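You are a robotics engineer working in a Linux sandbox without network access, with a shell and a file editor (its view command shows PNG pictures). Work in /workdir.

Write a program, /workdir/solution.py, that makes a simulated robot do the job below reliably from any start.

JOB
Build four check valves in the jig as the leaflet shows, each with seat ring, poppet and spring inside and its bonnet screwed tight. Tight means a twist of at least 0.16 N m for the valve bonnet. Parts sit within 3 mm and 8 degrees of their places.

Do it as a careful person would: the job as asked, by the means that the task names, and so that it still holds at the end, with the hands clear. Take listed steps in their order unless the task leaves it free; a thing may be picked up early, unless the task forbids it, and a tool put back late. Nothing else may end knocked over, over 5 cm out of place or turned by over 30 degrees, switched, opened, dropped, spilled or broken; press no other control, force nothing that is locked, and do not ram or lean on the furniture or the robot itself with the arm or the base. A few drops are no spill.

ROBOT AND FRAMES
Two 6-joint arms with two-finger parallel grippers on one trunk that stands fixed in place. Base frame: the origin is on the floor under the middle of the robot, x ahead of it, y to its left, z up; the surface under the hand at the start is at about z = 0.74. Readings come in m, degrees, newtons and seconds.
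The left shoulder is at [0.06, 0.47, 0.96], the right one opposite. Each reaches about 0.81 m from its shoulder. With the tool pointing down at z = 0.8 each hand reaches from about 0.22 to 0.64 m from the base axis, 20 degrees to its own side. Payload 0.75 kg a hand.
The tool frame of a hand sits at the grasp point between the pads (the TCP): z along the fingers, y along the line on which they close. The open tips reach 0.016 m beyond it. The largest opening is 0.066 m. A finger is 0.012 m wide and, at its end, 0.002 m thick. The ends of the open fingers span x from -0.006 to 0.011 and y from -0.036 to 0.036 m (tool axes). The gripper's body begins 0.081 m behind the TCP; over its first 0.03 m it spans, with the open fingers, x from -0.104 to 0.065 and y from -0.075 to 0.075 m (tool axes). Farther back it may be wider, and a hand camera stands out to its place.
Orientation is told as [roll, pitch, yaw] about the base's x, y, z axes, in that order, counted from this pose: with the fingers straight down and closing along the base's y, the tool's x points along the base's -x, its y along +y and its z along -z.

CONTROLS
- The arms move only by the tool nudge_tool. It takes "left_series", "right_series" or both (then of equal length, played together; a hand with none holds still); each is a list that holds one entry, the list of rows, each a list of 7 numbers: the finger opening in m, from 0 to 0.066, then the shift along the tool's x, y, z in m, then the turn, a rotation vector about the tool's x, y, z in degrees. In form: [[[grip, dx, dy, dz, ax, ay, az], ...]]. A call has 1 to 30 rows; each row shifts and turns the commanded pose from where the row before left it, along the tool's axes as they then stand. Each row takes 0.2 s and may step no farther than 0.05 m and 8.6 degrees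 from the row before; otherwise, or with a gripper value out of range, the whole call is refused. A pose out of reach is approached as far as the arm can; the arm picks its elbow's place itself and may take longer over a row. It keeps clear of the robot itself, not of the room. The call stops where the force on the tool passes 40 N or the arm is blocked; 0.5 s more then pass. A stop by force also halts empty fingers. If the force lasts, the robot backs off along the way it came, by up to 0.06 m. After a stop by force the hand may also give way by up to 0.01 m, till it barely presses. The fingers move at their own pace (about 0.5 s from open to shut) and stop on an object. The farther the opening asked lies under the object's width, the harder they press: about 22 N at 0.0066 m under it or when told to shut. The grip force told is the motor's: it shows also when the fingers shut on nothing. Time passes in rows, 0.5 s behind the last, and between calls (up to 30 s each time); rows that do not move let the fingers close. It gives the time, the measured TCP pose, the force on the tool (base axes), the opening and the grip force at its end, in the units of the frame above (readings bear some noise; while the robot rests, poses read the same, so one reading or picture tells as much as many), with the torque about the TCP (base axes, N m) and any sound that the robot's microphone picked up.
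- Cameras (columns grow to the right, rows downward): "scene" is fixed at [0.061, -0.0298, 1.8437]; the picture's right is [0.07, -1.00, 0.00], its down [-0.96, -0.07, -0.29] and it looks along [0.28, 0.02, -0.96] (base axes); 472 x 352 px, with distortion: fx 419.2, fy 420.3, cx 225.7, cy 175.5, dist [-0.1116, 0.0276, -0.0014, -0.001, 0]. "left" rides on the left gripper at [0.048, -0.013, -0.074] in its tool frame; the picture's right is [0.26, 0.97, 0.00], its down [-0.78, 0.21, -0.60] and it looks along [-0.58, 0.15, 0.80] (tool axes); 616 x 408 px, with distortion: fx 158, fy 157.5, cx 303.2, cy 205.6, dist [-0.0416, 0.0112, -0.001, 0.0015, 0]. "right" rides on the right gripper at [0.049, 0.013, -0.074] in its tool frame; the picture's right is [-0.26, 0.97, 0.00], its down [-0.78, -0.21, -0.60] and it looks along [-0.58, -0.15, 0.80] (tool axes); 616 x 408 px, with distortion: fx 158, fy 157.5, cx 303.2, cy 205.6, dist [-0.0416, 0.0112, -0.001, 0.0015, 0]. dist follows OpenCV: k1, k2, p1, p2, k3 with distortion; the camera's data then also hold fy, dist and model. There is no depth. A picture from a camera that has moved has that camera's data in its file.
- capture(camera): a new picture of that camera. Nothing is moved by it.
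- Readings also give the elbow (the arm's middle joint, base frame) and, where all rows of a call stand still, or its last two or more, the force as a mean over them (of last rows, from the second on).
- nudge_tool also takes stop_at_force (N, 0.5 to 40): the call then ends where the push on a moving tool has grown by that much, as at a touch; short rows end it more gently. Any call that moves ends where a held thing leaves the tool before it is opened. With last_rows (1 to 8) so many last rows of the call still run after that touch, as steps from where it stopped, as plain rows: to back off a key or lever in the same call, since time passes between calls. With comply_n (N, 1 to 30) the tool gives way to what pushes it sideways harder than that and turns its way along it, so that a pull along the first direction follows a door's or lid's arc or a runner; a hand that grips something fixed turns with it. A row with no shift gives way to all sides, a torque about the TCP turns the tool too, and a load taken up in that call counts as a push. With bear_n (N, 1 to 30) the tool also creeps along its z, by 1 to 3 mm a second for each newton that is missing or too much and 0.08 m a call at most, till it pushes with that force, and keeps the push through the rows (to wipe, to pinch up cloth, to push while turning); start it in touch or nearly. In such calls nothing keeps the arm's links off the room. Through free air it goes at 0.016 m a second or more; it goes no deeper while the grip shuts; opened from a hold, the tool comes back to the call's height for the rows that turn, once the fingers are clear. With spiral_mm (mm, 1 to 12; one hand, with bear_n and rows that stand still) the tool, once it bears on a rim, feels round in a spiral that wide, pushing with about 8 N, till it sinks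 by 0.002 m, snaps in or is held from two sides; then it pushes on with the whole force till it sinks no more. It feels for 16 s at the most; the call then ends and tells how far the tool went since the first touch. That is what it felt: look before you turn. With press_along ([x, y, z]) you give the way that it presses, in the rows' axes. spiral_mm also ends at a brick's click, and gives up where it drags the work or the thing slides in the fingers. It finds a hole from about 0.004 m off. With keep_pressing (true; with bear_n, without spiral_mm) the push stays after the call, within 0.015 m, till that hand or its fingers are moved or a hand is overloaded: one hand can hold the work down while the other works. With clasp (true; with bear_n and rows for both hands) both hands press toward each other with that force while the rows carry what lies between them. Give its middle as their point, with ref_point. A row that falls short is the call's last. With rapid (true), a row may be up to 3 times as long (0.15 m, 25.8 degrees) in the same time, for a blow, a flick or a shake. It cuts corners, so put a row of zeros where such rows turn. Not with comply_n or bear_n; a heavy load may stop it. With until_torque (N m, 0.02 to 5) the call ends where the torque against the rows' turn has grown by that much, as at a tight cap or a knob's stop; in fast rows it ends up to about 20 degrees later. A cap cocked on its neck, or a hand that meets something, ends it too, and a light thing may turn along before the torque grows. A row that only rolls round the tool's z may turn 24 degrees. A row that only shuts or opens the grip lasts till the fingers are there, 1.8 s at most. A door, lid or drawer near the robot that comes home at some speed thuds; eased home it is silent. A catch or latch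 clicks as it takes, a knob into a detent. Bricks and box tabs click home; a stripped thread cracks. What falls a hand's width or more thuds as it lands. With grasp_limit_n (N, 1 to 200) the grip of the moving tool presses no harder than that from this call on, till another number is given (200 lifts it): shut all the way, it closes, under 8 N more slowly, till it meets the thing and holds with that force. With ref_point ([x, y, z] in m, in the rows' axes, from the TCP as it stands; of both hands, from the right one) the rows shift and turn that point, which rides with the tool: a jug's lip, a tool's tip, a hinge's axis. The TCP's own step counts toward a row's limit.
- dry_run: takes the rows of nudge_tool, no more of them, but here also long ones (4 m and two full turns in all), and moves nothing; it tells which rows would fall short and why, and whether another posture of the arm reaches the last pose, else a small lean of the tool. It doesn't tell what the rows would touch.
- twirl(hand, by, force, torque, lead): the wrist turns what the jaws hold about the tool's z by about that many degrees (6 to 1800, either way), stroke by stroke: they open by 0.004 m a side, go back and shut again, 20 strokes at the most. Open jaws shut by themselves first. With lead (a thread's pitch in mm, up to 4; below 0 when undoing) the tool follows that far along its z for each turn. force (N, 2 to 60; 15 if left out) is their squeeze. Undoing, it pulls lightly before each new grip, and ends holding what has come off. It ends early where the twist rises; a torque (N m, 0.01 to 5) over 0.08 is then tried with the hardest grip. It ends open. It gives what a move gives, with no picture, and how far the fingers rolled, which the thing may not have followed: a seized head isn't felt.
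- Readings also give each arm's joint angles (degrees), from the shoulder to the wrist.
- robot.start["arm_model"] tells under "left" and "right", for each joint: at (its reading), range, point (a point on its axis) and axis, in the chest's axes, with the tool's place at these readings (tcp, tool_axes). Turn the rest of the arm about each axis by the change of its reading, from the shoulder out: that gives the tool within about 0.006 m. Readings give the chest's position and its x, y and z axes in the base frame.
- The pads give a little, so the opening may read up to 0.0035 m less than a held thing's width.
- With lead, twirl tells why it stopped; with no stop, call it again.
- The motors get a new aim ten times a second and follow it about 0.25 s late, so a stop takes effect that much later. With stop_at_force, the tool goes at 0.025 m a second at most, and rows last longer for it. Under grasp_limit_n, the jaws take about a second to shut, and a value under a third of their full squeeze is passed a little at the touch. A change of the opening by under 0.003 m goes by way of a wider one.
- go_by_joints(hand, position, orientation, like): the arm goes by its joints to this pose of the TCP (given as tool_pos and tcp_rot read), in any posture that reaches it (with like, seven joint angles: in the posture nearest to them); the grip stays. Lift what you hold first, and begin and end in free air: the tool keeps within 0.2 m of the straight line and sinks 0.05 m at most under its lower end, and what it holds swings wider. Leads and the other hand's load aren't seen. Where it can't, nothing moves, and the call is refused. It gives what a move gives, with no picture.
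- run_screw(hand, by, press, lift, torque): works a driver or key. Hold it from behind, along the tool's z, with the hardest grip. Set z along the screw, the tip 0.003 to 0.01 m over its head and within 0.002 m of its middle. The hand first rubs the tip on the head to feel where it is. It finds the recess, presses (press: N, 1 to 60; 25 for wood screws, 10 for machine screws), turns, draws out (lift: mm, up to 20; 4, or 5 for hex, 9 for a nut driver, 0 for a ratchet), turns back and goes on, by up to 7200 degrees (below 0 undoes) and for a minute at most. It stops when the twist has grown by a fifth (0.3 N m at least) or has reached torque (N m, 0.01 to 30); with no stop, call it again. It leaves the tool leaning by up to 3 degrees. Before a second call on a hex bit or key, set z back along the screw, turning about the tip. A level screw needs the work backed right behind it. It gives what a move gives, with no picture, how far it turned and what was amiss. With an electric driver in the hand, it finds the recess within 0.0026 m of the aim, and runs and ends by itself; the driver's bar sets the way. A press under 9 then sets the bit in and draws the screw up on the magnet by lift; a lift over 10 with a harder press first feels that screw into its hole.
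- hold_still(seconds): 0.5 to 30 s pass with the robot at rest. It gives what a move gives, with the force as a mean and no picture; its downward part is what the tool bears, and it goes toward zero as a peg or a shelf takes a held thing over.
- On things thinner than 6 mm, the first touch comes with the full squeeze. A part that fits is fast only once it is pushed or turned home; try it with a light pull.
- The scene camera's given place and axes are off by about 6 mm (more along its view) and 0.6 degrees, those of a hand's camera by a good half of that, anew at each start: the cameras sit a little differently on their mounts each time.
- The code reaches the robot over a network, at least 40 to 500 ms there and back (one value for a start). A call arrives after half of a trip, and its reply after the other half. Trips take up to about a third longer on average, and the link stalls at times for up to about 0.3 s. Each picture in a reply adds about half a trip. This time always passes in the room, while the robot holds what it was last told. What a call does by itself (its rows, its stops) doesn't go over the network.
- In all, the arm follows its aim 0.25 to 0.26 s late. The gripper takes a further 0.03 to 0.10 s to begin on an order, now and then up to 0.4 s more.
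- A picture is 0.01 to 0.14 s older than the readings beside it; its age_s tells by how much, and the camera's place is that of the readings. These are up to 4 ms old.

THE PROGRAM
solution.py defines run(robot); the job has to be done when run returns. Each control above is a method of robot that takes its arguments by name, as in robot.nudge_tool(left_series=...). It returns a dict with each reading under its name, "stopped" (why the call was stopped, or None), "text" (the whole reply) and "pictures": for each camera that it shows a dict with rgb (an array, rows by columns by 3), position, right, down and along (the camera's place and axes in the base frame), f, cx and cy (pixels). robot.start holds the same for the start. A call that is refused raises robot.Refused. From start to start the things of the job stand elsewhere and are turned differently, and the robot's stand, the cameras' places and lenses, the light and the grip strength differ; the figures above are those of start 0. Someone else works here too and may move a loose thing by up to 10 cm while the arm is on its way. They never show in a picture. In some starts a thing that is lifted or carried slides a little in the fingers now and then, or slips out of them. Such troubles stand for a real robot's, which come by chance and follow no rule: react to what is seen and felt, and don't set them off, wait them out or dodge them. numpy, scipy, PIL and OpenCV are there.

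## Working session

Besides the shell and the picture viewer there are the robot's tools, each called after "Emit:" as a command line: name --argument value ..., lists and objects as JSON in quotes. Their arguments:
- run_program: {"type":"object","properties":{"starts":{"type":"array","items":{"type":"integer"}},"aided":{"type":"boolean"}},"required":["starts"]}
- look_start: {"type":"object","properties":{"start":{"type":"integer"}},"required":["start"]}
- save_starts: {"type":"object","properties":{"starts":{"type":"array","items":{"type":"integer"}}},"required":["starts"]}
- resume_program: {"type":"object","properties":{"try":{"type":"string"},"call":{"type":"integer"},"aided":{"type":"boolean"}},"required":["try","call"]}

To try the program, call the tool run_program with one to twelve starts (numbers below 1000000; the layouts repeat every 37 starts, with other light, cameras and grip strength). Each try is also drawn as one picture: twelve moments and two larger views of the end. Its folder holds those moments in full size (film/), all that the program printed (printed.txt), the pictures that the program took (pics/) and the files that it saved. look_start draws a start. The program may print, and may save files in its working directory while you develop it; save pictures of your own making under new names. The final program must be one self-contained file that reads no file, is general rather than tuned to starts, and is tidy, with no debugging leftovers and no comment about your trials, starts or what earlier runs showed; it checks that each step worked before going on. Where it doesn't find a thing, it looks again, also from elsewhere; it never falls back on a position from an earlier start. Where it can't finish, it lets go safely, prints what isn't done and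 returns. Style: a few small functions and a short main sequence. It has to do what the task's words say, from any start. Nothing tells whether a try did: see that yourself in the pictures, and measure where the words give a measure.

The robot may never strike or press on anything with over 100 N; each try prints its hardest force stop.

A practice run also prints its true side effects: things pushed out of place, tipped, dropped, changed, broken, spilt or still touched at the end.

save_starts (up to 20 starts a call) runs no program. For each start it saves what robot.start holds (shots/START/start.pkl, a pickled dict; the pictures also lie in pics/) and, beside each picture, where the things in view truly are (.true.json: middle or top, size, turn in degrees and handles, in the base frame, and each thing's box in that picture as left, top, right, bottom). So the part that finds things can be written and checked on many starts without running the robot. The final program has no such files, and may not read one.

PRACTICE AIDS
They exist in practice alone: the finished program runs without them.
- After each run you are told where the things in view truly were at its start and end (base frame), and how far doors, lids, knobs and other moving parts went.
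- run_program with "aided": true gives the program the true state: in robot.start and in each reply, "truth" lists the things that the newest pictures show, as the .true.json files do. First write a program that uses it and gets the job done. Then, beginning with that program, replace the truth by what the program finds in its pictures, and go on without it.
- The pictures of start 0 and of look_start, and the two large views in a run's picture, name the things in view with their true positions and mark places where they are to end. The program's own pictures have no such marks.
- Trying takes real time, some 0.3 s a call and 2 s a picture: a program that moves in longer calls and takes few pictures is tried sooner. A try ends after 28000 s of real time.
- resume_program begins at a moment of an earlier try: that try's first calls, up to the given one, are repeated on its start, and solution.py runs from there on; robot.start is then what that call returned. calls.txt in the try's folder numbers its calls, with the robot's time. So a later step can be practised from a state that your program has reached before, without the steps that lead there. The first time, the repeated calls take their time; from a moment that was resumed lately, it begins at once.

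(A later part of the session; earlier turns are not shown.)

```bash
cd /workdir && cat src/d_*.py src/e_*.py
```

```text
# ---------------------------------------------------------------- the jig, and calibration by it

PLATE = TABLE + 12 * MM
NEST = Shape((6, [(25.05, 0), (25.05, 10.4), (16.55, 10.4), (16.55, 0)]))
NESTS = np.outer([-1.5, -0.5, 0.5, 1.5], [64 * MM, 0, 0])
PLATE_EDGES = np.vstack([line((-128, 49.1 * s, 0), (128, 49.1 * s, 0), (0, -s, 0), 45) for s in (-1, 1)]
                        + [line((133.8 * s, -45, 0), (133.8 * s, 45, 0), (-s, 0, 0), 16) for s in (-1, 1)])


def follow(view, image, edges_at, pose_of, spread, reaches, least):
    """Fit x so that edges, placed in the camera's frame by pose_of(x), lie on rises of the image.

    Gives x, its information and the share of the edge points that found their rise."""
    x = np.zeros(len(spread))
    for reach in reaches:
        edges = edges_at(pose_of(x))
        if len(edges) < 20:
            return x, np.diag(np.power(spread, -2.0)), 0
        pixels, across = view.normals(edges, pose_of(x))
        offset, rise = nearest_step(*steps_across(image, pixels, across, reach))
        weight, found = np.clip(rise / least - 0.5, 0, 1) * 3 / reach, pixels + across * offset[:, None]

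        def errors(y):
            return weight * ((view.pixel(edges[:, :3], pose_of(y)) - found) * across).sum(1)
        x, information = least_squares(errors, x, spread, scale=0.6)
    return x, information, np.mean((weight > 0) & (np.abs(errors(x)) < 0.6 * weight))


def calibrate_mount(hand, views):
    """Find where the camera sits on the gripper from the outline of the open, dark fingers."""
    edges, mount = both_fingers(FINGER_EDGES, views[0].opening), hand.mount
    brightest = np.max([view.rgb.max(2) for view in views], 0)
    x, _, share = follow(views[0], np.sqrt(brightest), lambda pose: edges,
                         lambda x: inv(frame(x[:3]) @ mount @ frame(turn=x[3:])),
                         [4 * MM] * 3 + [0.006] * 3, (14, 10, 6, 4, 2, 2), 0.7)
    hand.mount = frame(x[:3]) @ mount @ frame(turn=x[3:])
    return share


def jig_edges(view, pose):
    """The edges between the dark nests, the bright plate and the table that this view shows."""
    eye, edges = inv(pose)[:3, 3], [PLATE_EDGES]
    for nest in NESTS:
        seen, outline = NEST.seen_from(eye - nest)
        edges.append(seen[outline] + np.r_[nest, np.zeros(6)])
    edges = np.vstack(edges)
    return edges[view.shows(view.pixel(edges[:, :3], pose)) & (at(pose, edges[:, :3])[:, 2] > 0.02)]


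def track_jig(view, pose, reaches=(4, 2, 1.5), spread=(3 * MM, 0.01)):
    """The jig's pose in the camera's frame, refined from a guess, with information and share found."""
    x, information, share = follow(view, view.rgb[..., 0], lambda p: jig_edges(view, p),
                                   lambda x: frame(x[:3], x[3:]) @ pose, np.repeat(spread, 3), reaches, 12)
    return frame(x[:3], x[3:]) @ pose, information, share


def find_jig(view):
    """Look for four dark rings in a row; give the jig's pose in the camera's frame, or None."""
    grid = np.stack(np.meshgrid(np.arange(0.33, 0.7, 2 * MM), np.arange(-0.36, 0.32, 2 * MM), PLATE + 5 * MM), -1)[:, :, 0]
    radius = np.hypot(*np.mgrid[-17:18, -17:18]) * 2
    likeness = cv2.matchTemplate(sample(view.rgb[..., 0], view.pixel(grid)),
                                 np.float32(np.abs(radius - 22) > 6.5), cv2.TM_CCOEFF_NORMED)
    peaks = (likeness == cv2.dilate(likeness, np.ones((15, 15)))) & (likeness > 0.3)
    rings, score, best = grid[17:-17, 17:-17][peaks], likeness[peaks], (0, None)
    for a in rings:
        for b in rings[(np.abs(rings - a - [0, 0.192, 0]) < 0.04).all(1)]:
            gaps = norm(np.linspace(a, b, 4)[:, None] - rings, axis=2)
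            if gaps.min(1).max() < 7 * MM:
                best = max(best, (score[gaps.argmin(1)].sum(), rings[gaps.argmin(1)]), key=lambda c: c[0])
    if best[1] is None:
        return None
    guess = inv(view.pose) @ frame(np.r_[best[1].mean(0)[:2], PLATE], [0, 0, np.pi / 2])
    x, _ = least_squares(lambda x: (view.pixel(NESTS + 5 * MM * UP, frame(x[:3], x[3:]) @ guess)
                                    - view.pixel(best[1])).ravel(), np.zeros(6), [0.02] * 3 + [0.07] * 3)
    pose, _, share = track_jig(view, frame(x[:3], x[3:]) @ guess, (8, 8, 5, 3, 2, 1.5), (0.02, 0.1))
    return pose if share > 0.6 else None


def bearing(hand, point):
    """The direction from a hand's shoulder to a point, in degrees."""
    dx, dy = (point - SHOULDER[hand.side])[:2]
    return np.degrees(np.arctan2(dy, dx))


def tips_at(point, lean, heading):
    return leaning(point, lean, heading) @ frame(-TIP)


def fit_arms(sightings, jig):
    """Fit each arm's bends, and the jig's place, to where the cameras saw the jig."""
    hands = list(dict.fromkeys(hand for hand, *_ in sightings))

    def jig_pose(x):
        return frame([x[0], x[1], PLATE], x[2] * UP)

    def errors(x):
        bends = dict(zip(hands, x[3:].reshape(-1, 9)))
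        return np.concatenate([weight @ vector(inv(hand.model(joints, bends[hand]) @ hand.mount) @ jig_pose(x) @ inv(seen))
                               for hand, joints, seen, weight in sightings])
    x, _ = least_squares(errors, np.r_[jig[:2, 3], vector(jig)[5], np.concatenate([h.bend for h in hands])],
                         np.r_[1e3, 1e3, 1e3, np.tile([0.02, 0.02, 0.03, 0.05, 0.05, 0.05, 2 * MM, 2 * MM, 3 * MM], len(hands))],
                         scale=3)
    for hand, bend in zip(hands, x[3:].reshape(-1, 9)):
        hand.bend = bend
    return jig_pose(x)


def sighting(hand, view, guess, reaches=(8, 5, 3, 2, 1.5)):
    seen, information, share = track_jig(view, guess, reaches, (8 * MM, 0.03))
    spread = inv(information) + np.diag(np.repeat([0.7 * MM, 0.004], 3)) ** 2
    return [(hand, view.joints, seen, np.linalg.cholesky(inv(spread)).T)] if share > 0.55 else []


def calibrate(hand, sightings):
    """Find the jig with this hand's camera and view it from several postures. Gives the jig's pose."""
    s, views = hand.sign, []
    for x, y, lean in ((0.42, 0.07, 35), (0.47, 0.12, 40), (0.38, 0.02, 30), (0.4, 0.16, 45)):
        hand.move(tips_at([x, y * s, 0.93], lean, -25 * s), rests=1)
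        views.append(hand.look())
        seen = find_jig(views[-1])
        if seen is not None:
            break
    else:
        raise Mishap("the jig is not to be seen")
    sightings += sighting(hand, views[-1], seen)
    jig = fit_arms(sightings, views[-1].pose @ seen)
    for back, side, height, lean, heading in ((0.05, 0.06, 0.15, 30, -45), (0.02, 0.1, 0.14, 32, -75), (0.04, 0.05, 0.12, 35, -15),
                                              (0.15, 0.2, 0.15, 45, -25), (0.06, 0.16, 0.13, 25, -40), (0.03, 0.07, 0.11, 30, -45)):
        pose = tips_at(jig[:3, 3] + [-back, side * s, height], lean, heading * s)
        while not hand.reaches(pose, 0.3):
            pose = frame([-0.01, 0.01 * s, 0]) @ pose
        hand.move(pose, rests=1)
        views.append(hand.look())
        sightings += sighting(hand, views[-1], inv(views[-1].pose) @ jig)
        jig = fit_arms(sightings, jig)
    if calibrate_mount(hand, views) < 0.5 or sum(h is hand for h, *_ in sightings) < 4:
        raise Mishap(f"the {hand.side} camera could not be calibrated")
    return fit_arms(sightings, jig)


# ---------------------------------------------------------------- the parts, and finding them

def prism(radius, low, high, sides=24):
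    """The corners of an upright prism given in mm; radius is the distance of its sides."""
    angle = (np.arange(2 * sides) + 0.5) * 2 * np.pi / sides
    radius = radius / np.cos(np.pi / sides)
    return np.c_[radius * np.cos(angle), radius * np.sin(angle), np.repeat([low, high], sides)] * MM


class Kind:
    """A kind of part, with its shape and its look in its material's map. The measures are in mm:

    grip is how high and how wide it is gripped; heights are those of its foot over the nest's floor
    where it begins to go in, where it is let go, and where it then rests. Fallen, it is tilted by sprawl degrees."""

    def __init__(self, name, material, grip, heights, sprawl, shape, patches):
        self.name, self.material, self.sprawl, self.shape, self.patches = name, material, sprawl, shape, patches
        self.grip_height, self.grip_width, self.entry, self.release, self.seat = np.r_[grip, heights] * MM
        self.six_sided, self.opening = material == "brass", self.grip_width + 12.5 * MM
        self.radius, self.height = norm(shape.points[:, :2], axis=1).max(), shape.points[:, 2].max()


BODY = Kind("body", "brass", (21, 29), (10.4, 2, 0), 94,
            Shape((6, [(16, 0), (16, 14), (0, 14), (0, 0)]),
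                  (48, [(15, 14), (15, 26), (14.1, 27), (14.1, 38), (13.3, 40), (11.5, 40), (11.5, 14)])),
            [(1, prism(16, 0, 14, 6)), (1, prism(14.3, 14, 40)), (1.6, prism(11.5, 40, 40))])
RING = Kind("seat ring", "white", (5.7, 19.2), (40, 30, 14), 90,
            Shape((48, [(10.38, 0), (10.38, 6.7), (9.9, 7.2), (6.05, 7.2), (6.05, 0)])),
            [(0.2, prism(10.5, 0, 7)), (1, prism(10.5, 7, 7)), (-0.3, prism(6.1, 7, 7))])
POPPET = Kind("poppet", "steel", (16, 8.6), (40, 33, 22), 106,
              Shape((48, [(9.4, 0), (10.15, 0.8), (10.15, 5.5), (4.67, 5.5), (4.67, 24), (3.55, 26.4), (0, 26.4), (0, 0)])),
              [(1, prism(10, 1, 5.4)), (1, prism(4.6, 5, 26))])
SPRING = Kind("spring", "dark", (14, 14.4), (48, 36, 28), 90,
              Shape((48, [(7.6, 0), (7.6, 19.6), (5.5, 19.6), (5.5, 0)])),
              [(1, prism(7.75, 0, 20))])
BONNET = Kind("bonnet", "brass", (12, 33.8), (40, 34.5, 33), 90,
              Shape((6, [(17, 0), (17, 22), (0, 22), (0, 0)]),
                    (48, [(15.2, 22), (15.2, 23.5), (13.4, 25.6), (7.3, 25.6), (7.3, 44), (6.9, 46), (4.1, 46), (4.1, 22)])),
              [(1, prism(17, 0, 22, 6)), (1, prism(7.3, 22, 46)), (0.3, prism(4.1, 46, 46))])
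KINDS = BODY, RING, POPPET, SPRING, BONNET


class Part:
    """A part and its pose: in the world, or in the tool's frame while it is a hand's load of a certain width."""

    def __init__(self, kind, pose, likeness=1, width=0):
        self.kind, self.pose, self.likeness, self.width = kind, pose, likeness, width

    @property
    def points(self):
        return at(self.pose, self.kind.shape.points)

    @property
    def middle(self):
        return at(self.pose, self.kind.height / 2 * UP)

    @property
    def top(self):
        return np.r_[self.middle[:2], self.points[:, 2].max()]

    @property
    def stands(self):
        return self.pose[2, 2] > 0.8

    @property
    def azimuth(self):
        """Where the top of a lying part points, in degrees."""
        return np.degrees(np.arctan2(self.pose[1, 2], self.pose[0, 2]))

    def hold(self, heading=0):
        """Where the fingertips go and how wide they open to grip it; a lying part is gripped across or by its ends."""
        kind = self.kind
        if self.stands:
            return at(self.pose, kind.grip_height * UP), kind.opening
        if abs(np.cos(np.radians(heading - self.azimuth))) > 0.7:
            return at(self.pose, kind.grip_height * UP) - 4 * MM * UP, 2 * kind.radius + 10 * MM
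        return self.middle - 4 * MM * UP, kind.height + 10 * MM


def resting(kind, spot, yaw, tilt=0):
    """The pose of a part that stands or lies on the table with its middle over a spot."""
    pose = frame(turn=np.radians(yaw) * UP) @ frame(turn=[0, np.radians(tilt), 0]) @ frame(-kind.height / 2 * UP)
    return frame([spot[0], spot[1], TABLE + 2 * MM - at(pose, kind.shape.points)[:, 2].min()]) @ pose


def materials(view):
    """How much each pixel looks like each material, judged against the green of the table."""
    r, g, b = np.moveaxis(view.rgb + 1, 2, 0)
    table = (g > 1.12 * r) & (g > 0.95 * b) & (b > 0.9 * r) & (g > 50) & (view.hidden == 0)
    green = np.median(view.rgb[table], 0) if table.sum() > 500 else np.float32([115, 150, 150])
    r, g, b = np.moveaxis((view.rgb + 1) / green, 2, 0)

    def ramp(value, low, high):
        return np.clip((value - low) / (high - low), 0, 1)
    brass, warm = ramp((r - b) / (r + b), 0.17, 0.35), (r - g) / (r + g)
    return {"brass": brass * (1 + 0.6 * ramp(warm, 0.24, 0.32)), "white": r * (1 - brass),
            "steel": ramp(warm, 0.01, 0.1) * ramp(g, 0.45, 0.65) * (1 - brass),
            "dark": ramp(np.maximum(r * 0.8, b), 0.85, 0.45), "mat": ramp(np.minimum(r, g) - 1.5 * np.abs(b - g), 0.1, 0.6)}


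def table_grid(low, high, height):
    x, y = np.meshgrid(*(np.arange(a, b, 2 * MM) for a, b in zip(low, high)))
    return np.dstack([x, y, np.full_like(x, height)])


def peaks(likeness, least):
    return (likeness == cv2.dilate(likeness, np.ones((13, 13)))) & (likeness > least)


def match(view, image, kind, pose, reach):
    """Slide a part's look by up to reach pixels over its material's map. Gives the best likeness and pose."""
    outlines = [view.pixel(at(pose, corners)) for _, corners in kind.patches]
    from_above = at(inv(pose), view.pose[:3, 3])[2] > kind.height
    corners = np.vstack(outlines)
    margin = 2 + 0.12 * np.ptp(corners, axis=0).min()
    low, high = np.int32(corners.min(0) - margin), np.int32(corners.max(0) + margin + 2)
    if np.mean(view.shows(corners)) < 0.9:
        return 0, pose
    look = np.zeros((high - low)[::-1] * 3, np.float32)
    for (value, _), outline in zip(kind.patches, outlines):
        cv2.fillConvexPoly(look, cv2.convexHull(np.int32(((outline - low) * 3 + 1) * 16)), value if from_above else 1, shift=4)
    look = cv2.GaussianBlur(look, (0, 0), 2)[1::3, 1::3]
    window = cv2.getRectSubPix(image, (high - low + 2 * reach).tolist(), ((low + high - 1) / 2).tolist())
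    _, likeness, _, place = cv2.minMaxLoc(cv2.matchTemplate(window, look, cv2.TM_CCOEFF_NORMED))
    middle = at(pose, kind.height / 2 * UP)
    slope = (view.pixel(middle + np.eye(3)[:2] * MM) - view.pixel(middle)) / MM
    return likeness, frame(np.r_[np.linalg.solve(slope.T, np.subtract(place, reach)), 0]) @ pose


def best_match(view, image, kind, spot, tilt):
    """The part, standing or lying with this tilt, that best explains what is seen near a spot."""
    reach = int(kind.height / 3 * view.focal[0] / norm(spot - view.pose[:3, 3])) + 2
    coarse, fine = (range(0, 360, 30), range(-15, 16, 5)) if tilt else ([0], range(0, 60 if kind.six_sided else 1, 10))
    _, pose, yaw = max((match(view, image, kind, resting(kind, spot, yaw, tilt), reach) + (yaw,) for yaw in coarse), key=first)
    spot = at(pose, kind.height / 2 * UP)
    likeness, pose = max((match(view, image, kind, resting(kind, spot, yaw + more, tilt), 2) for more in fine), key=first)
    return Part(kind, pose, likeness + 0.17 * (kind is RING and not tilt) - 0.03 * bool(tilt))


def detect(view, fallen=()):
    """The parts that a view shows, likeliest first: standing ones, and lying ones of the kinds that may have fallen."""
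    eye, maps, found = view.pose[:3, 3], materials(view), []
    far = 1.4 * (eye[2] - TABLE)
    for kind in KINDS:
        grid = table_grid(np.maximum(eye[:2] - far, (0.2, -0.62)), np.minimum(eye[:2] + far, (0.83, 0.58)),
                          TABLE + kind.height / 2)
        radius, pixels = np.hypot(*np.mgrid[-17:18, -17:18]) * 2 * MM - kind.radius, view.pixel(grid)
        inner, outer = radius < 0, np.abs(radius - 8 * MM) < 5 * MM
        contrast = cv2.filter2D(sample(maps["steel" if kind is RING else kind.material], pixels), -1,
                                inner / inner.sum() - outer / outer.sum())
        spots = peaks(contrast, 0.4) & view.shows(pixels) & (norm(grid[..., :2] - eye[:2], axis=2) < far)
        for spot, strength in zip(grid[spots], contrast[spots]):
            for tilt in (0, kind.sprawl) if kind in fallen else (0,):
                found.append(best_match(view, maps[kind.material], kind, spot, tilt))
                found[-1].likeness += min(0, strength - (0.45 if tilt else 0.6))
    return apart([part for part in found if part.likeness > 0.7])


def first(row):
    return row[0]


def apart(found):
    """Of parts found at one place, keep the likeliest."""
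    kept = []
    for part in sorted(found, key=lambda part: -part.likeness):
        if all(apart_by(part.middle, other.middle) > 24 * MM for other in kept):
            kept.append(part)
    return kept


def track(view, kind, pose, spread, covers=(), reaches=(3, 2, 1.5)):
    """Refine a part's pose by those of its edges that the covers (shape, pose) leave in sight.

    spread is its doubt in its own axes (mm, degrees). Gives the pose and the share of edges found."""
    middle = frame(kind.grip_height * UP)

    def placed(x):
        return pose @ middle @ frame(x[:3], x[3:]) @ inv(middle)

    def edges_at(seen):
        edges, outline = kind.shape.seen_from(inv(seen)[:3, 3])
        edges = edges[view.shows(view.pixel(edges[:, :3], seen)) & (outline | (kind is not SPRING))]
        for shape, place in covers:
            points = at(inv(place) @ view.pose @ seen, edges[:, :3])
            edges = edges[~shape.blocks(points, at(inv(place), view.pose[:3, 3]) - points)]
        return edges
    x, _, share = follow(view, view.rgb, edges_at, lambda x: inv(view.pose) @ placed(x),
                         0.3 * np.r_[np.multiply(spread[:3], MM), np.radians(spread[3:])] + 1e-6, reaches, 14)
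    return placed(x), share


def best_shifted(view, kind, pose, shifts):
    """Of a pose shifted in these ways, the one whose edges fall on the strongest steps of colour."""
    seen = inv(view.pose) @ pose
    edges, outline = kind.shape.seen_from(inv(seen)[:3, 3])
    edges = edges[outline | (kind is not SPRING)]
    across, pixels = view.normals(edges, seen)[1], view.pixel(at(pose, edges[:, :3]) + shifts[:, None])
    steps = norm(sample(view.rgb, pixels + 0.7 * across) - sample(view.rgb, pixels - 0.7 * across), axis=2)
    score = np.sum(np.minimum(steps / 50, 1) * view.shows(pixels), 1) / (view.shows(pixels).sum(1) + 5)
    return frame(shifts[np.argmax(score - 12 * norm(shifts, axis=1))]) @ pose


def locate(view, kind, guesses, spread, covers=()):
    """Track a part from several guesses. Gives the fit that finds most of its edges, near the first guess if as good."""
    fits = [track(view, kind, guess, spread, covers) for guess in guesses]
    return max(fits, key=lambda fit: fit[1] - 15 * norm(fit[0][:3, 3] - guesses[0][:3, 3]))


def turned(kind, pose):
    """A pose, and for a six-sided part the other ways that it may be turned."""
    return [pose @ frame(turn=yaw * UP) for yaw in np.radians(range(0, 60 if kind.six_sided else 1, 12))]
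```

```bash
cd /workdir && cat src/f_*.py; cat logwrap.py; cat mk.sh
```

```text
# ---------------------------------------------------------------- the bench, and ways across it

# Keep-out blocks round the jig (ahead, left; mm): two corners, top, rounding.
FIXTURES = MM * np.array(
    [(-50, -134, 50, 134, 12, 0), (0, -96, 0, 96, 22.5, 29), (-130, -900, 70, -443, 66, 0), (-160, 610, 90, 900, 60, 0)]
    + [(115 + 0.577 * z, y0, 320, y1, z + 10, 0) for z in range(0, 270, 15) for y0, y1 in ((-212, 212), (-950, -528), (555, 980))])
TRAY = MM * np.array([(-135, y, 135, y, 12, 3) for y in (-90, 90)] + [(x, -90, x, 90, 12, 3) for x in (-135, 135)])
TRAY_PLACES = [box_points((-94, -6), (y - 44, y + 44), (0, 0), 2) for y in (-256.5, 256.5)]
TRAY_EDGES = np.vstack([line(*ends, count) for s in (-1, 1) for z in (0, 10.5) for *ends, count in (
    ((-120, 91.5 * s, z), (120, 91.5 * s, z), (0, s, 0), 24), ((136.5 * s, -75, z), (136.5 * s, 75, z), (s, 0, 0), 16))])
FINGER_POINTS = np.vstack([np.linspace(FINGER_BLOCKS[0, :4], FINGER_BLOCKS[0, 4:], 8).reshape(-1, 3), FINGER_BLOCKS[1]])
GRIPPER_POINTS = np.vstack([box_points((-25, 25), (-75, 75), (-81, -115), 25), box_points((-108, -60), (-21, 21), (-90, -140), 30),
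                            box_points((45, 72), (-23, 23), (-70, -95), 12), box_points((-35, 35), (-35, 35), (-130, -200), 40)])
LEANS, HEADINGS = range(10, 51, 5), np.arange(-140, 141, 5)


def yaw_of(pose):
    return np.degrees(np.arctan2(pose[1, 0], pose[0, 0]))


def heading_of(tool):
    return np.degrees(np.arctan2(-tool[0, 1], tool[1, 1]))


def lean_of(tool):
    return np.degrees(np.arctan2(-tool[2, 0], -tool[2, 2]))


def sixth(degrees):
    """The least turn that a six-sided thing cannot tell from this one."""
    return (degrees + 30) % 60 - 30


def rest_pose(hand):
    return tips_at([0.33, 0.36 * hand.sign, 0.97], 0, -20 * hand.sign)


class Bench:
    """What is known to stand where: the jig, the loose parts, and the parts in each nest."""

    def __init__(self, hands, jig):
        self.hands, self.jig, self.loose, self.valves = hands, jig, [], [[] for _ in NESTS]
        self.station = jig @ frame([0, 0, TABLE - PLATE], -np.pi / 2 * UP)
        self.nests = [jig @ frame(nest) for nest in NESTS]
        self.tight, self.failures, self.phantoms = set(), [], []
        self.tray_votes = np.array([-norm(places - places.mean(0), axis=1) for places in TRAY_PLACES])

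    @property
    def parts(self):
        return self.loose + sum(self.valves, [])

    @property
    def walls(self):
        return np.vstack([TRAY + np.r_[np.tile(places[votes.argmax(), :2], 2), 0, 0]
                          for places, votes in zip(TRAY_PLACES, self.tray_votes)])

    def blocks(self, but=()):
        rows = []
        for part in self.parts:
            if part not in but:
                ends = at(inv(self.station) @ part.pose, [0 * UP, part.kind.height * UP])[:, :2]
                rows.append((*ends.min(0), *ends.max(0), part.top[2] - TABLE, part.kind.radius))
        return np.vstack([FIXTURES, self.walls, *rows])

    def gaps(self, points, blocks):
        """How far each point lies beside each block, and how far over it."""
        p = at(inv(self.station), points)[:, None]
        beside = norm(np.maximum(np.maximum(blocks[:, :2] - p[..., :2], p[..., :2] - blocks[:, 2:4]), 0), axis=2)
        return beside - blocks[:, 5], p[..., 2] - blocks[:, 4]

    def room(self, points, blocks):
        """The least distance between these points and the blocks."""
        return np.hypot(*np.maximum(self.gaps(points, blocks), 0)).min(initial=1)

    def standing(self, kind):
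        return [part for part in self.loose if part.kind is kind and part.stands]

    def fallen(self):
        """The kinds of which a part lies, or may lie since it is not known to be anywhere."""
        return [kind for kind in KINDS if self.missing(kind) > 0 or any(part.kind is kind and not part.stands for part in self.loose)]

    def missing(self, kind):
        """How many parts of a kind are not known to be anywhere."""
        return len(NESTS) - sum(part.kind is kind for part in self.parts)

    def complete(self):
        return all(self.missing(kind) <= 0 for kind in KINDS)

    def unfinished(self):
        lacks = [[kind.name for kind in KINDS[len(valve):]] + ["tightening"] for valve in self.valves]
        return "; ".join(f"valve {n + 1} from the right lacks {', '.join(lack)}" for n, lack in enumerate(lacks) if n not in self.tight)

    def notice(self, found, least=0.72):
        """Take in the detected parts that are new; doubtful ones only while their kind is short."""
        for part in found:
            if (part.likeness > (least if self.missing(part.kind) > 0 else 0.84 if part.stands else 1)
                    and self.gaps(part.middle[None], FIXTURES)[0].min() > 2 * MM
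                    and all(apart_by(other.middle, part.middle) > 20 * MM for other in self.loose)
                    and sum((other.kind, other.stands) == (part.kind, part.stands)
                            and apart_by(other.middle, part.middle) < 10 * MM for other in self.phantoms) < 2):
                self.loose.append(part)

    def notice_trays(self, view):
        """Count, for each place where a tray may stand, how well its outline parts it from the green mat."""
        seen, mat = inv(view.pose) @ self.station, materials(view)["mat"]
        for places, votes in zip(TRAY_PLACES, self.tray_votes):
            eye = inv(seen)[:3, 3] - places.mean(0)
            facing = ((eye - TRAY_EDGES[:, :3]) * TRAY_EDGES[:, 6:]).sum(1) > 0
            edges = TRAY_EDGES[(facing == (TRAY_EDGES[:, 2] == 0)) & (norm(TRAY_EDGES[:, :3] - eye, axis=1) < 1.8 * eye[2])]
            if len(edges):
                outer, inner = (view.pixel(places[:, None] + edges[:, :3] + side * edges[:, 6:], seen) for side in (2 * MM, -2 * MM))
                votes += np.sum((sample(mat, outer) - sample(mat, inner)) * view.shows(outer) * view.shows(inner), 1)

    def costs(self, hand, point, opening, lean, but=()):
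        """For each heading, how awkward it is to have the fingertips at a point and to shut them (infinite if impossible)."""
        costs, blocks = np.full(len(HEADINGS), np.inf), self.blocks(but)
        blocks = blocks[self.gaps(point[None], blocks)[0][0] < 0.22]
        fingers = np.vstack([both_fingers(FINGER_POINTS, opening), both_fingers(FINGER_POINTS[:4], max(0, opening - 10 * MM))])
        ahead = bearing(hand, point)
        for k in np.flatnonzero(np.abs(HEADINGS - ahead) < 93):
            pose = tips_at(point, lean, HEADINGS[k])
            spare = next((s for s in (1, 0.35) if hand.reaches(pose, s) and hand.reaches(frame(0.065 * UP) @ pose, s)), 0)
            if spare and at(pose, GRIPPER_POINTS)[:, 2].min() > TABLE + 10 * MM:
                room = min(1.5 * self.room(at(pose, fingers), blocks), self.room(at(pose, GRIPPER_POINTS), blocks))
                if room > 0.7 * MM:
                    costs[k] = 30 * MM / min(room, 30 * MM) + ((HEADINGS[k] - ahead) / 50) ** 2 + 10 * (1 - spare)
        return costs + max(0, 0.05 - hand.sign * point[1]) * 10

    def clear_way(self, hand, poses):
        """These poses at the heights where the hand and its load pass over everything, and what that way costs.

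        It is high enough for a part that stands where none is known; a load is best carried over bare table."""
        points = np.vstack([both_fingers(FINGER_POINTS[::3], max(hand.grip, 0.034)), GRIPPER_POINTS])
        if hand.load:
            points = np.vstack([points, at(hand.load.pose, prism(hand.load.kind.radius / MM, hand.load.kind.height / MM, 0, 6))])
        blocks, heights, cost = np.vstack([self.blocks(), (-2, -2, 2, 2, 46 * MM, 0)]), [], 0
        for pose in poses:
            beside, over = self.gaps(at(pose, points), blocks)
            heights.append(pose[2, 3] + (14 if hand.load else 32) * MM - over[beside < 10 * MM].min())
            cost += 0.08 * bool(hand.load and beside[-6:, :-1].min() < 8 * MM)
        heights[0], heights[-1] = max(heights[0], poses[0][2, 3]), max(heights[-1], poses[-1][2, 3])
        steps = np.arange(len(poses))
        heights = (heights - 20 * MM * np.maximum(np.abs(steps - steps[:, None]) - 1, 0)).max(1)
        way = [frame((height - pose[2, 3]) * UP) @ pose for height, pose in zip(heights, poses)]
        return cost + np.sum(heights - TABLE) + 100 * sum(not hand.reaches(pose, 0.2) for pose in way), way

    def travel(self, hand, goal):
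        """Send the other hand to rest, and go to a pose."""
        for other in self.hands:
            if other is not hand and norm(other.pose[:3, 3] - rest_pose(other)[:3, 3]) > 0.04:
                self.go(other, rest_pose(other))
        self.go(hand, goal)

    def go(self, hand, goal):
        """Go to a pose over everything else, with the fingers turned more upright where the arm needs that."""
        hand.offset = np.eye(4)
        start = hand.pose
        swing = np.linspace(hand.joints, hand.joints_for(goal), 2 * len(between(start, goal, 0.03, 8)) + 1)
        cost, way = self.clear_way(hand, [hand.model(joints, hand.bend) for joints in swing])
        ways = [(cost + 90, way)]
        aside = unit(np.cross(goal[:3, 3] - start[:3, 3], UP))
        for tilt in np.radians([0, 12, 24]):
            vias = [frame(aside * detour) @ pose @ frame(turn=[0, tilt, 0]) for pose in between(start, goal, 1, 360, 4)[:3]
                    for detour in ((0, -0.04, 0.04, -0.08, 0.08, -0.14, 0.14) if hand.load else (0, -0.12, 0.12))]
            ways += [self.clear_way(hand, [start] + between(start, via, 0.02, 6) + between(via, goal, 0.02, 6))
                     for via in vias if via[0, 3] > min(self.jig[0, 3] - 0.18, start[0, 3] - MM, goal[0, 3] - MM)]
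            cost, way = min(ways, key=first)
            if cost < 100:
                break
        stretch = 10 if hand.load else 20
        for k in range(0, len(way), stretch):
            hand.move(*way[k:k + stretch], pace=0.018 if hand.load else 0.03)
        hand.move(goal, rests=1)


import pickle, base64, io, sys, time, traceback
np.set_printoptions(precision=4, suppress=True, linewidth=200)
LOG = []; CALLS = [globals().get('BASE', 0)]; TXT = open('log.txt', 'w'); RB = []; _print = print
def mm(p): return (np.asarray(p)*1e3).round(1)
def say(*a): _print(CALLS[0], *a, file=TXT, flush=True)
def print(*a): say('PRINT', *a); _print(CALLS[0], *a)
def note(*a): LOG.append(('note', {}, {'note': a}))
class Logged:
    def __init__(s, r):
        s.r = r; s.start = r.start; s.Refused = r.Refused; LOG.append(('start', {}, r.start)); s.truth = r.start.get('truth'); RB.append(s)
    def __getattr__(s, n):
        def f(**k):
            r = getattr(s.r, n)(**k); CALLS[0] += 1; keep = dict(r, call=CALLS[0]); s.truth = r.get('truth', s.truth)
            keep['pictures'] = {c: dict(p, rgb=None) for c, p in r.get('pictures', {}).items()}
            LOG.append((n, k, keep))
            odd = [l for l in r['text'].split('\n') if not l.startswith(('left', 'right', 'chest', 'time', 'truth', 'stops so', 'stopped'))] if n != 'capture' else []
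            if odd or r['stopped']: say('   !', n, r['stopped'], str(odd)[:300])
            return r
        return f
def tr(name, p):
    T = [t for t in RB[0].truth or [] if name in t['name']]
    if not T: return ''
    t = min(T, key=lambda t: norm(np.array(t['centre'])-p))
    return 'T%s z%s tilt %s yaw %s' % (mm(np.array(t['centre'][:2])-p[:2]), mm(np.array(t['foot_top_z'])-PLATE), t['tilt'], t['yaw'])
def checkpoint(name, B, *more):
    keep = [(h.robot, h.reading) for h in B.hands]
    for h in B.hands: h.robot = h.reading = None
    class P(pickle.Pickler):
        def persistent_id(s, o): return o.name if isinstance(o, Kind) else '#'+o.__name__ if isinstance(o, type) and globals().get(o.__name__) is o and 'scipy' not in o.__module__ else None
    f = io.BytesIO(); P(f).dump((B, *more)); note('checkpoint', name, CALLS[0], f.getvalue())
    for h, k in zip(B.hands, keep): h.robot, h.reading = k
def restore(robot):
    class U(pickle.Unpickler):
        def persistent_load(s, o): return globals()[o[1:]] if o[0]=='#' else [k for k in KINDS if k.name == o][0]
    x = U(io.BytesIO(base64.b64decode(STATE))).load()
    for h in x[0].hands: h.robot, h.reading = robot, robot.start; h.__dict__.setdefault('posture', [50, 15, 0, 80, 0, 84, 50]); h.__dict__.setdefault('origin', None); h.__dict__.setdefault('trim', np.zeros(6))
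    x[0].__dict__.setdefault('tight', set()); x[0].__dict__.setdefault('failures', []); x[0].__dict__.setdefault('phantoms', [])
    return x
def hook(name, before=None, after=None, owner=None):
    f = getattr(owner, name) if owner else globals().get(name)
    if f is None: return
    def g(*a, **k):
        if before: before(*a, **k)
        r = f(*a, **k)
        if after: after(r, *a, **k)
        return r
    if owner: setattr(owner, name, g)
    else: globals()[name] = g
def _desc(p): return '%s yaw %.1f tilt %.1f' % (mm(p[:3,3]), yaw_of(p), np.degrees(np.arccos(min(1, p[2,2]))))
LAST = {}
def _tracked(r, view, kind, pose, *a, **k): note('fit', kind.name, inv(view.pose)@r[0], r[1]); LAST['share'] = r[1]
_track = track; _locate = locate
def track(view, kind, *a, **k):
    r = _track(view, kind, *a, **k)
    if not LAST.get('multi'): _tracked(r, view, kind, None)
    return r
def locate(view, kind, *a, **k):
    LAST['multi'] = True; r = _locate(view, kind, *a, **k); LAST['multi'] = False; _tracked(r, view, kind, None)
    return r
hook('track_jig', after=lambda r, *a, **k: (note('jig', r[0], r[2]), LAST.update(jig=r[2])))
hook('look', after=lambda v, h: note('view', h.side, v.pose, h.mount, v.opening), owner=Hand)
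hook('survey', after=lambda r, B, *a: say('survey', [(p.kind.name[:3]+'_'*(not p.stands), *mm(p.middle[:2]).round().astype(int).tolist()) for p in B.loose], [sum(p.kind is k for p in B.loose) for k in KINDS], 'trays', mm(B.walls[[0, 4], :2]+[.135, .09]).tolist()))
def _g(h): return mm(at(h.load.pose, h.load.kind.grip_height*UP)-TIP)
def _over(h, place): return mm(at(h.pose, h.load.pose[:3,3])-place[:3,3])
hook('pick', lambda B, h, p, *a: (LAST.update(c0=CALLS[0]), say(' pick', p.kind.name, h.side, tuple(int(x) for x in a), _desc(p.pose), '%.2f' % p.likeness)),
     lambda r, B, h, p, *a: say('   gripped', mm(h.width), h.read('grasp_force'), _g(h)))
hook('close_in', after=lambda r, h, p, l, hd: say('   closed in', mm(at(h.pose, TIP)-p.hold(hd)[0])))
hook('set_grip', after=lambda r, h, o: o == 0 and LAST.get('c0') and (say('   shut', mm(h.width), mm(at(h.pose, TIP))), LAST.update(c0=0)), owner=Hand)
hook('sight_loose', after=lambda r, v, p, *a: say('   loose', _desc(p.pose), '%.2f' % LAST['share'], tr(p.kind.name, p.middle)))
def _load0(h, *a, **k): LAST['load'] = h.load.pose.copy()
def _load1(r, h, *a, **k):
    d = vector(inv(LAST['load'])@h.load.pose)
    say('   load', _g(h), 'change', mm(d[:3]), np.degrees(d[3:]).round(1), '%.2f' % r, 'w', mm(h.width), tr(h.load.kind.name, at(h.pose, h.load.middle)))
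hook('sight_load', _load0, _load1)
hook('sight_target', after=lambda r, B, h, n, *a, **k: (LAST.update(place=r), say('   target', mm(r[:2,3]-B.nests[n][:2,3]), '%.2f' % LAST['share'], 'jig %.2f' % LAST['jig'], 'off', mm(at(h.offset, r[:3,3])-r[:3,3]), 'AT', _over(h, r))))
hook('insert', lambda B, h, n, hd: say(' insert', n, '%.0f' % hd))
hook('feel_in', after=lambda r, B, h, n, hd, p, e: say('   FELT', h.load.kind.name, mm(r[0]), r[1], 'error', mm(e), 'tips %.1f' % mm(at(h.pose, TIP)[2]-PLATE), h.read('force')))
hook('set_down', lambda B, h, p, *a: say(' set_down', mm(at(p, TIP)), 'lean %.0f heading %.0f' % (lean_of(p), heading_of(p))), lambda r, B, *a: say('   put', _desc(B.loose[-1].pose)))
hook('drag_clear', lambda B, p: say(' drag', mm(p.middle)))
def _p0(h, pt, *a): LAST.update(path=[at(h.pose, pt)], pt=pt)
hook('step', after=lambda r, h, *a: LAST['path'].append(at(h.pose, LAST['pt'])), owner=Hand)
hook('centre', _p0, lambda r, h, pt, t, w: say('     centre', ' '.join('%.1f,%.1f,%.1f' % tuple(mm(p-t)) for p in LAST['path'])), owner=Hand)
hook('sink', _p0, lambda r, h, pt, z, *a: say('     sink', ' '.join('%.1f,%.1f,%.1f' % tuple(mm(p-np.r_[LAST['path'][0][:2], z])) for p in LAST['path']), 'fz %.0f' % h.read('force')[2]), owner=Hand)
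hook('wiggle', after=lambda r, h, *a: say('     wiggled', a, mm(at(h.pose, TIP)), h.read('force')), owner=Hand)
hook('settle', before=lambda h, *a, **k: LAST.update(c=CALLS[0]), after=lambda r, h, g, *a, **k: CALLS[0]-LAST['c'] > 4 and say('     settle', r, CALLS[0]-LAST['c'], mm(at(h.pose, TIP)-at(g, TIP))), owner=Hand)
hook('confirm', after=lambda r, B, h, k, n, *a, **kw: say('   CONFIRM', k.name, n, r and _desc(inv(B.nests[n])@B.valves[n][-1].pose), '%.2f' % LAST['share'], tr(k.name, B.nests[n][:3,3]+.03*UP)))
hook('sight_placed', after=lambda r, B, h, k, n, *a: say('   placed', k.name, n, r is not None and _desc(inv(B.nests[n])@r), '%.2f' % LAST['share']))
hook('search', after=lambda r, B, *a: say('searched', [B.missing(k) for k in KINDS], [(p.kind.name[:3], *mm(p.middle[:2]).round().astype(int).tolist(), round(p.likeness, 2), p.stands) for p in B.loose[-2:]]))
hook('plan_strokes', after=lambda r, B, n: say(' strokes', n, r[0].side, r[1:]))
hook('twist', after=lambda r, h: say('   twist %.2f' % r, 'w', mm(h.read('gripper_width')), 'hd %.1f' % heading_of(h.pose)))
DONE = []
_persist = persist
def persist(B, step, *d):
    key = ' '.join([step.__name__.replace('g', 'survey') if step.__name__ == 'g' else step.__name__]+[getattr(x, 'name', str(x)) for x in d])
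    if globals().get('SKIP') and not DONE and key != SKIP: return
    if globals().get('NOSCREW') and key.startswith('screw'): B.tight.add(d[0]); return
    if globals().get('STOP') and key.startswith(STOP): raise KeyboardInterrupt
    DONE.append(key); say('STEP', key, 't=%.0f' % max(h.reading['time_s'] for h in B.hands)); checkpoint(key, B)
    return _persist(B, step, *d)
if globals().get('SKIP'):
    set_up = lambda hands: restore(RB[0])[0]
    _init = Hand.__init__
    Hand.__init__ = lambda s, *a: None
_run = run
def run(robot):
    t = time.time()
    try: _run(Logged(robot))
    except KeyboardInterrupt: pass
    except Exception:
        say(traceback.format_exc()); raise
    finally:
        pickle.dump(LOG, open('log.pkl', 'wb')); say('END real %.0f s' % (time.time()-t))
#!/bin/bash
# mk.sh [run step]: development build, optionally resuming at a step of an earlier run
cd /workdir; cat src/[a-y]_*.py > solution.py
if [ -n "$1" ]; then python - "$1" "$2" <<'P'
import sys,pickle,base64
L=pickle.load(open(sys.argv[1]+'/log.pkl','rb'))
c=[r['note'] for n,k,r in L if n=='note' and r['note'][:2]==('checkpoint',sys.argv[2])][-1]
open('solution.py','a').write('\nSTATE=%r\nSKIP=%r\nBASE=%d\n'%(base64.b64encode(c[3]).decode(),c[1],c[2])); print('resume at call',c[2])
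P
fi
[ -n "$EXP" ] && cat $EXP >> solution.py
cat logwrap.py >> solution.py
```

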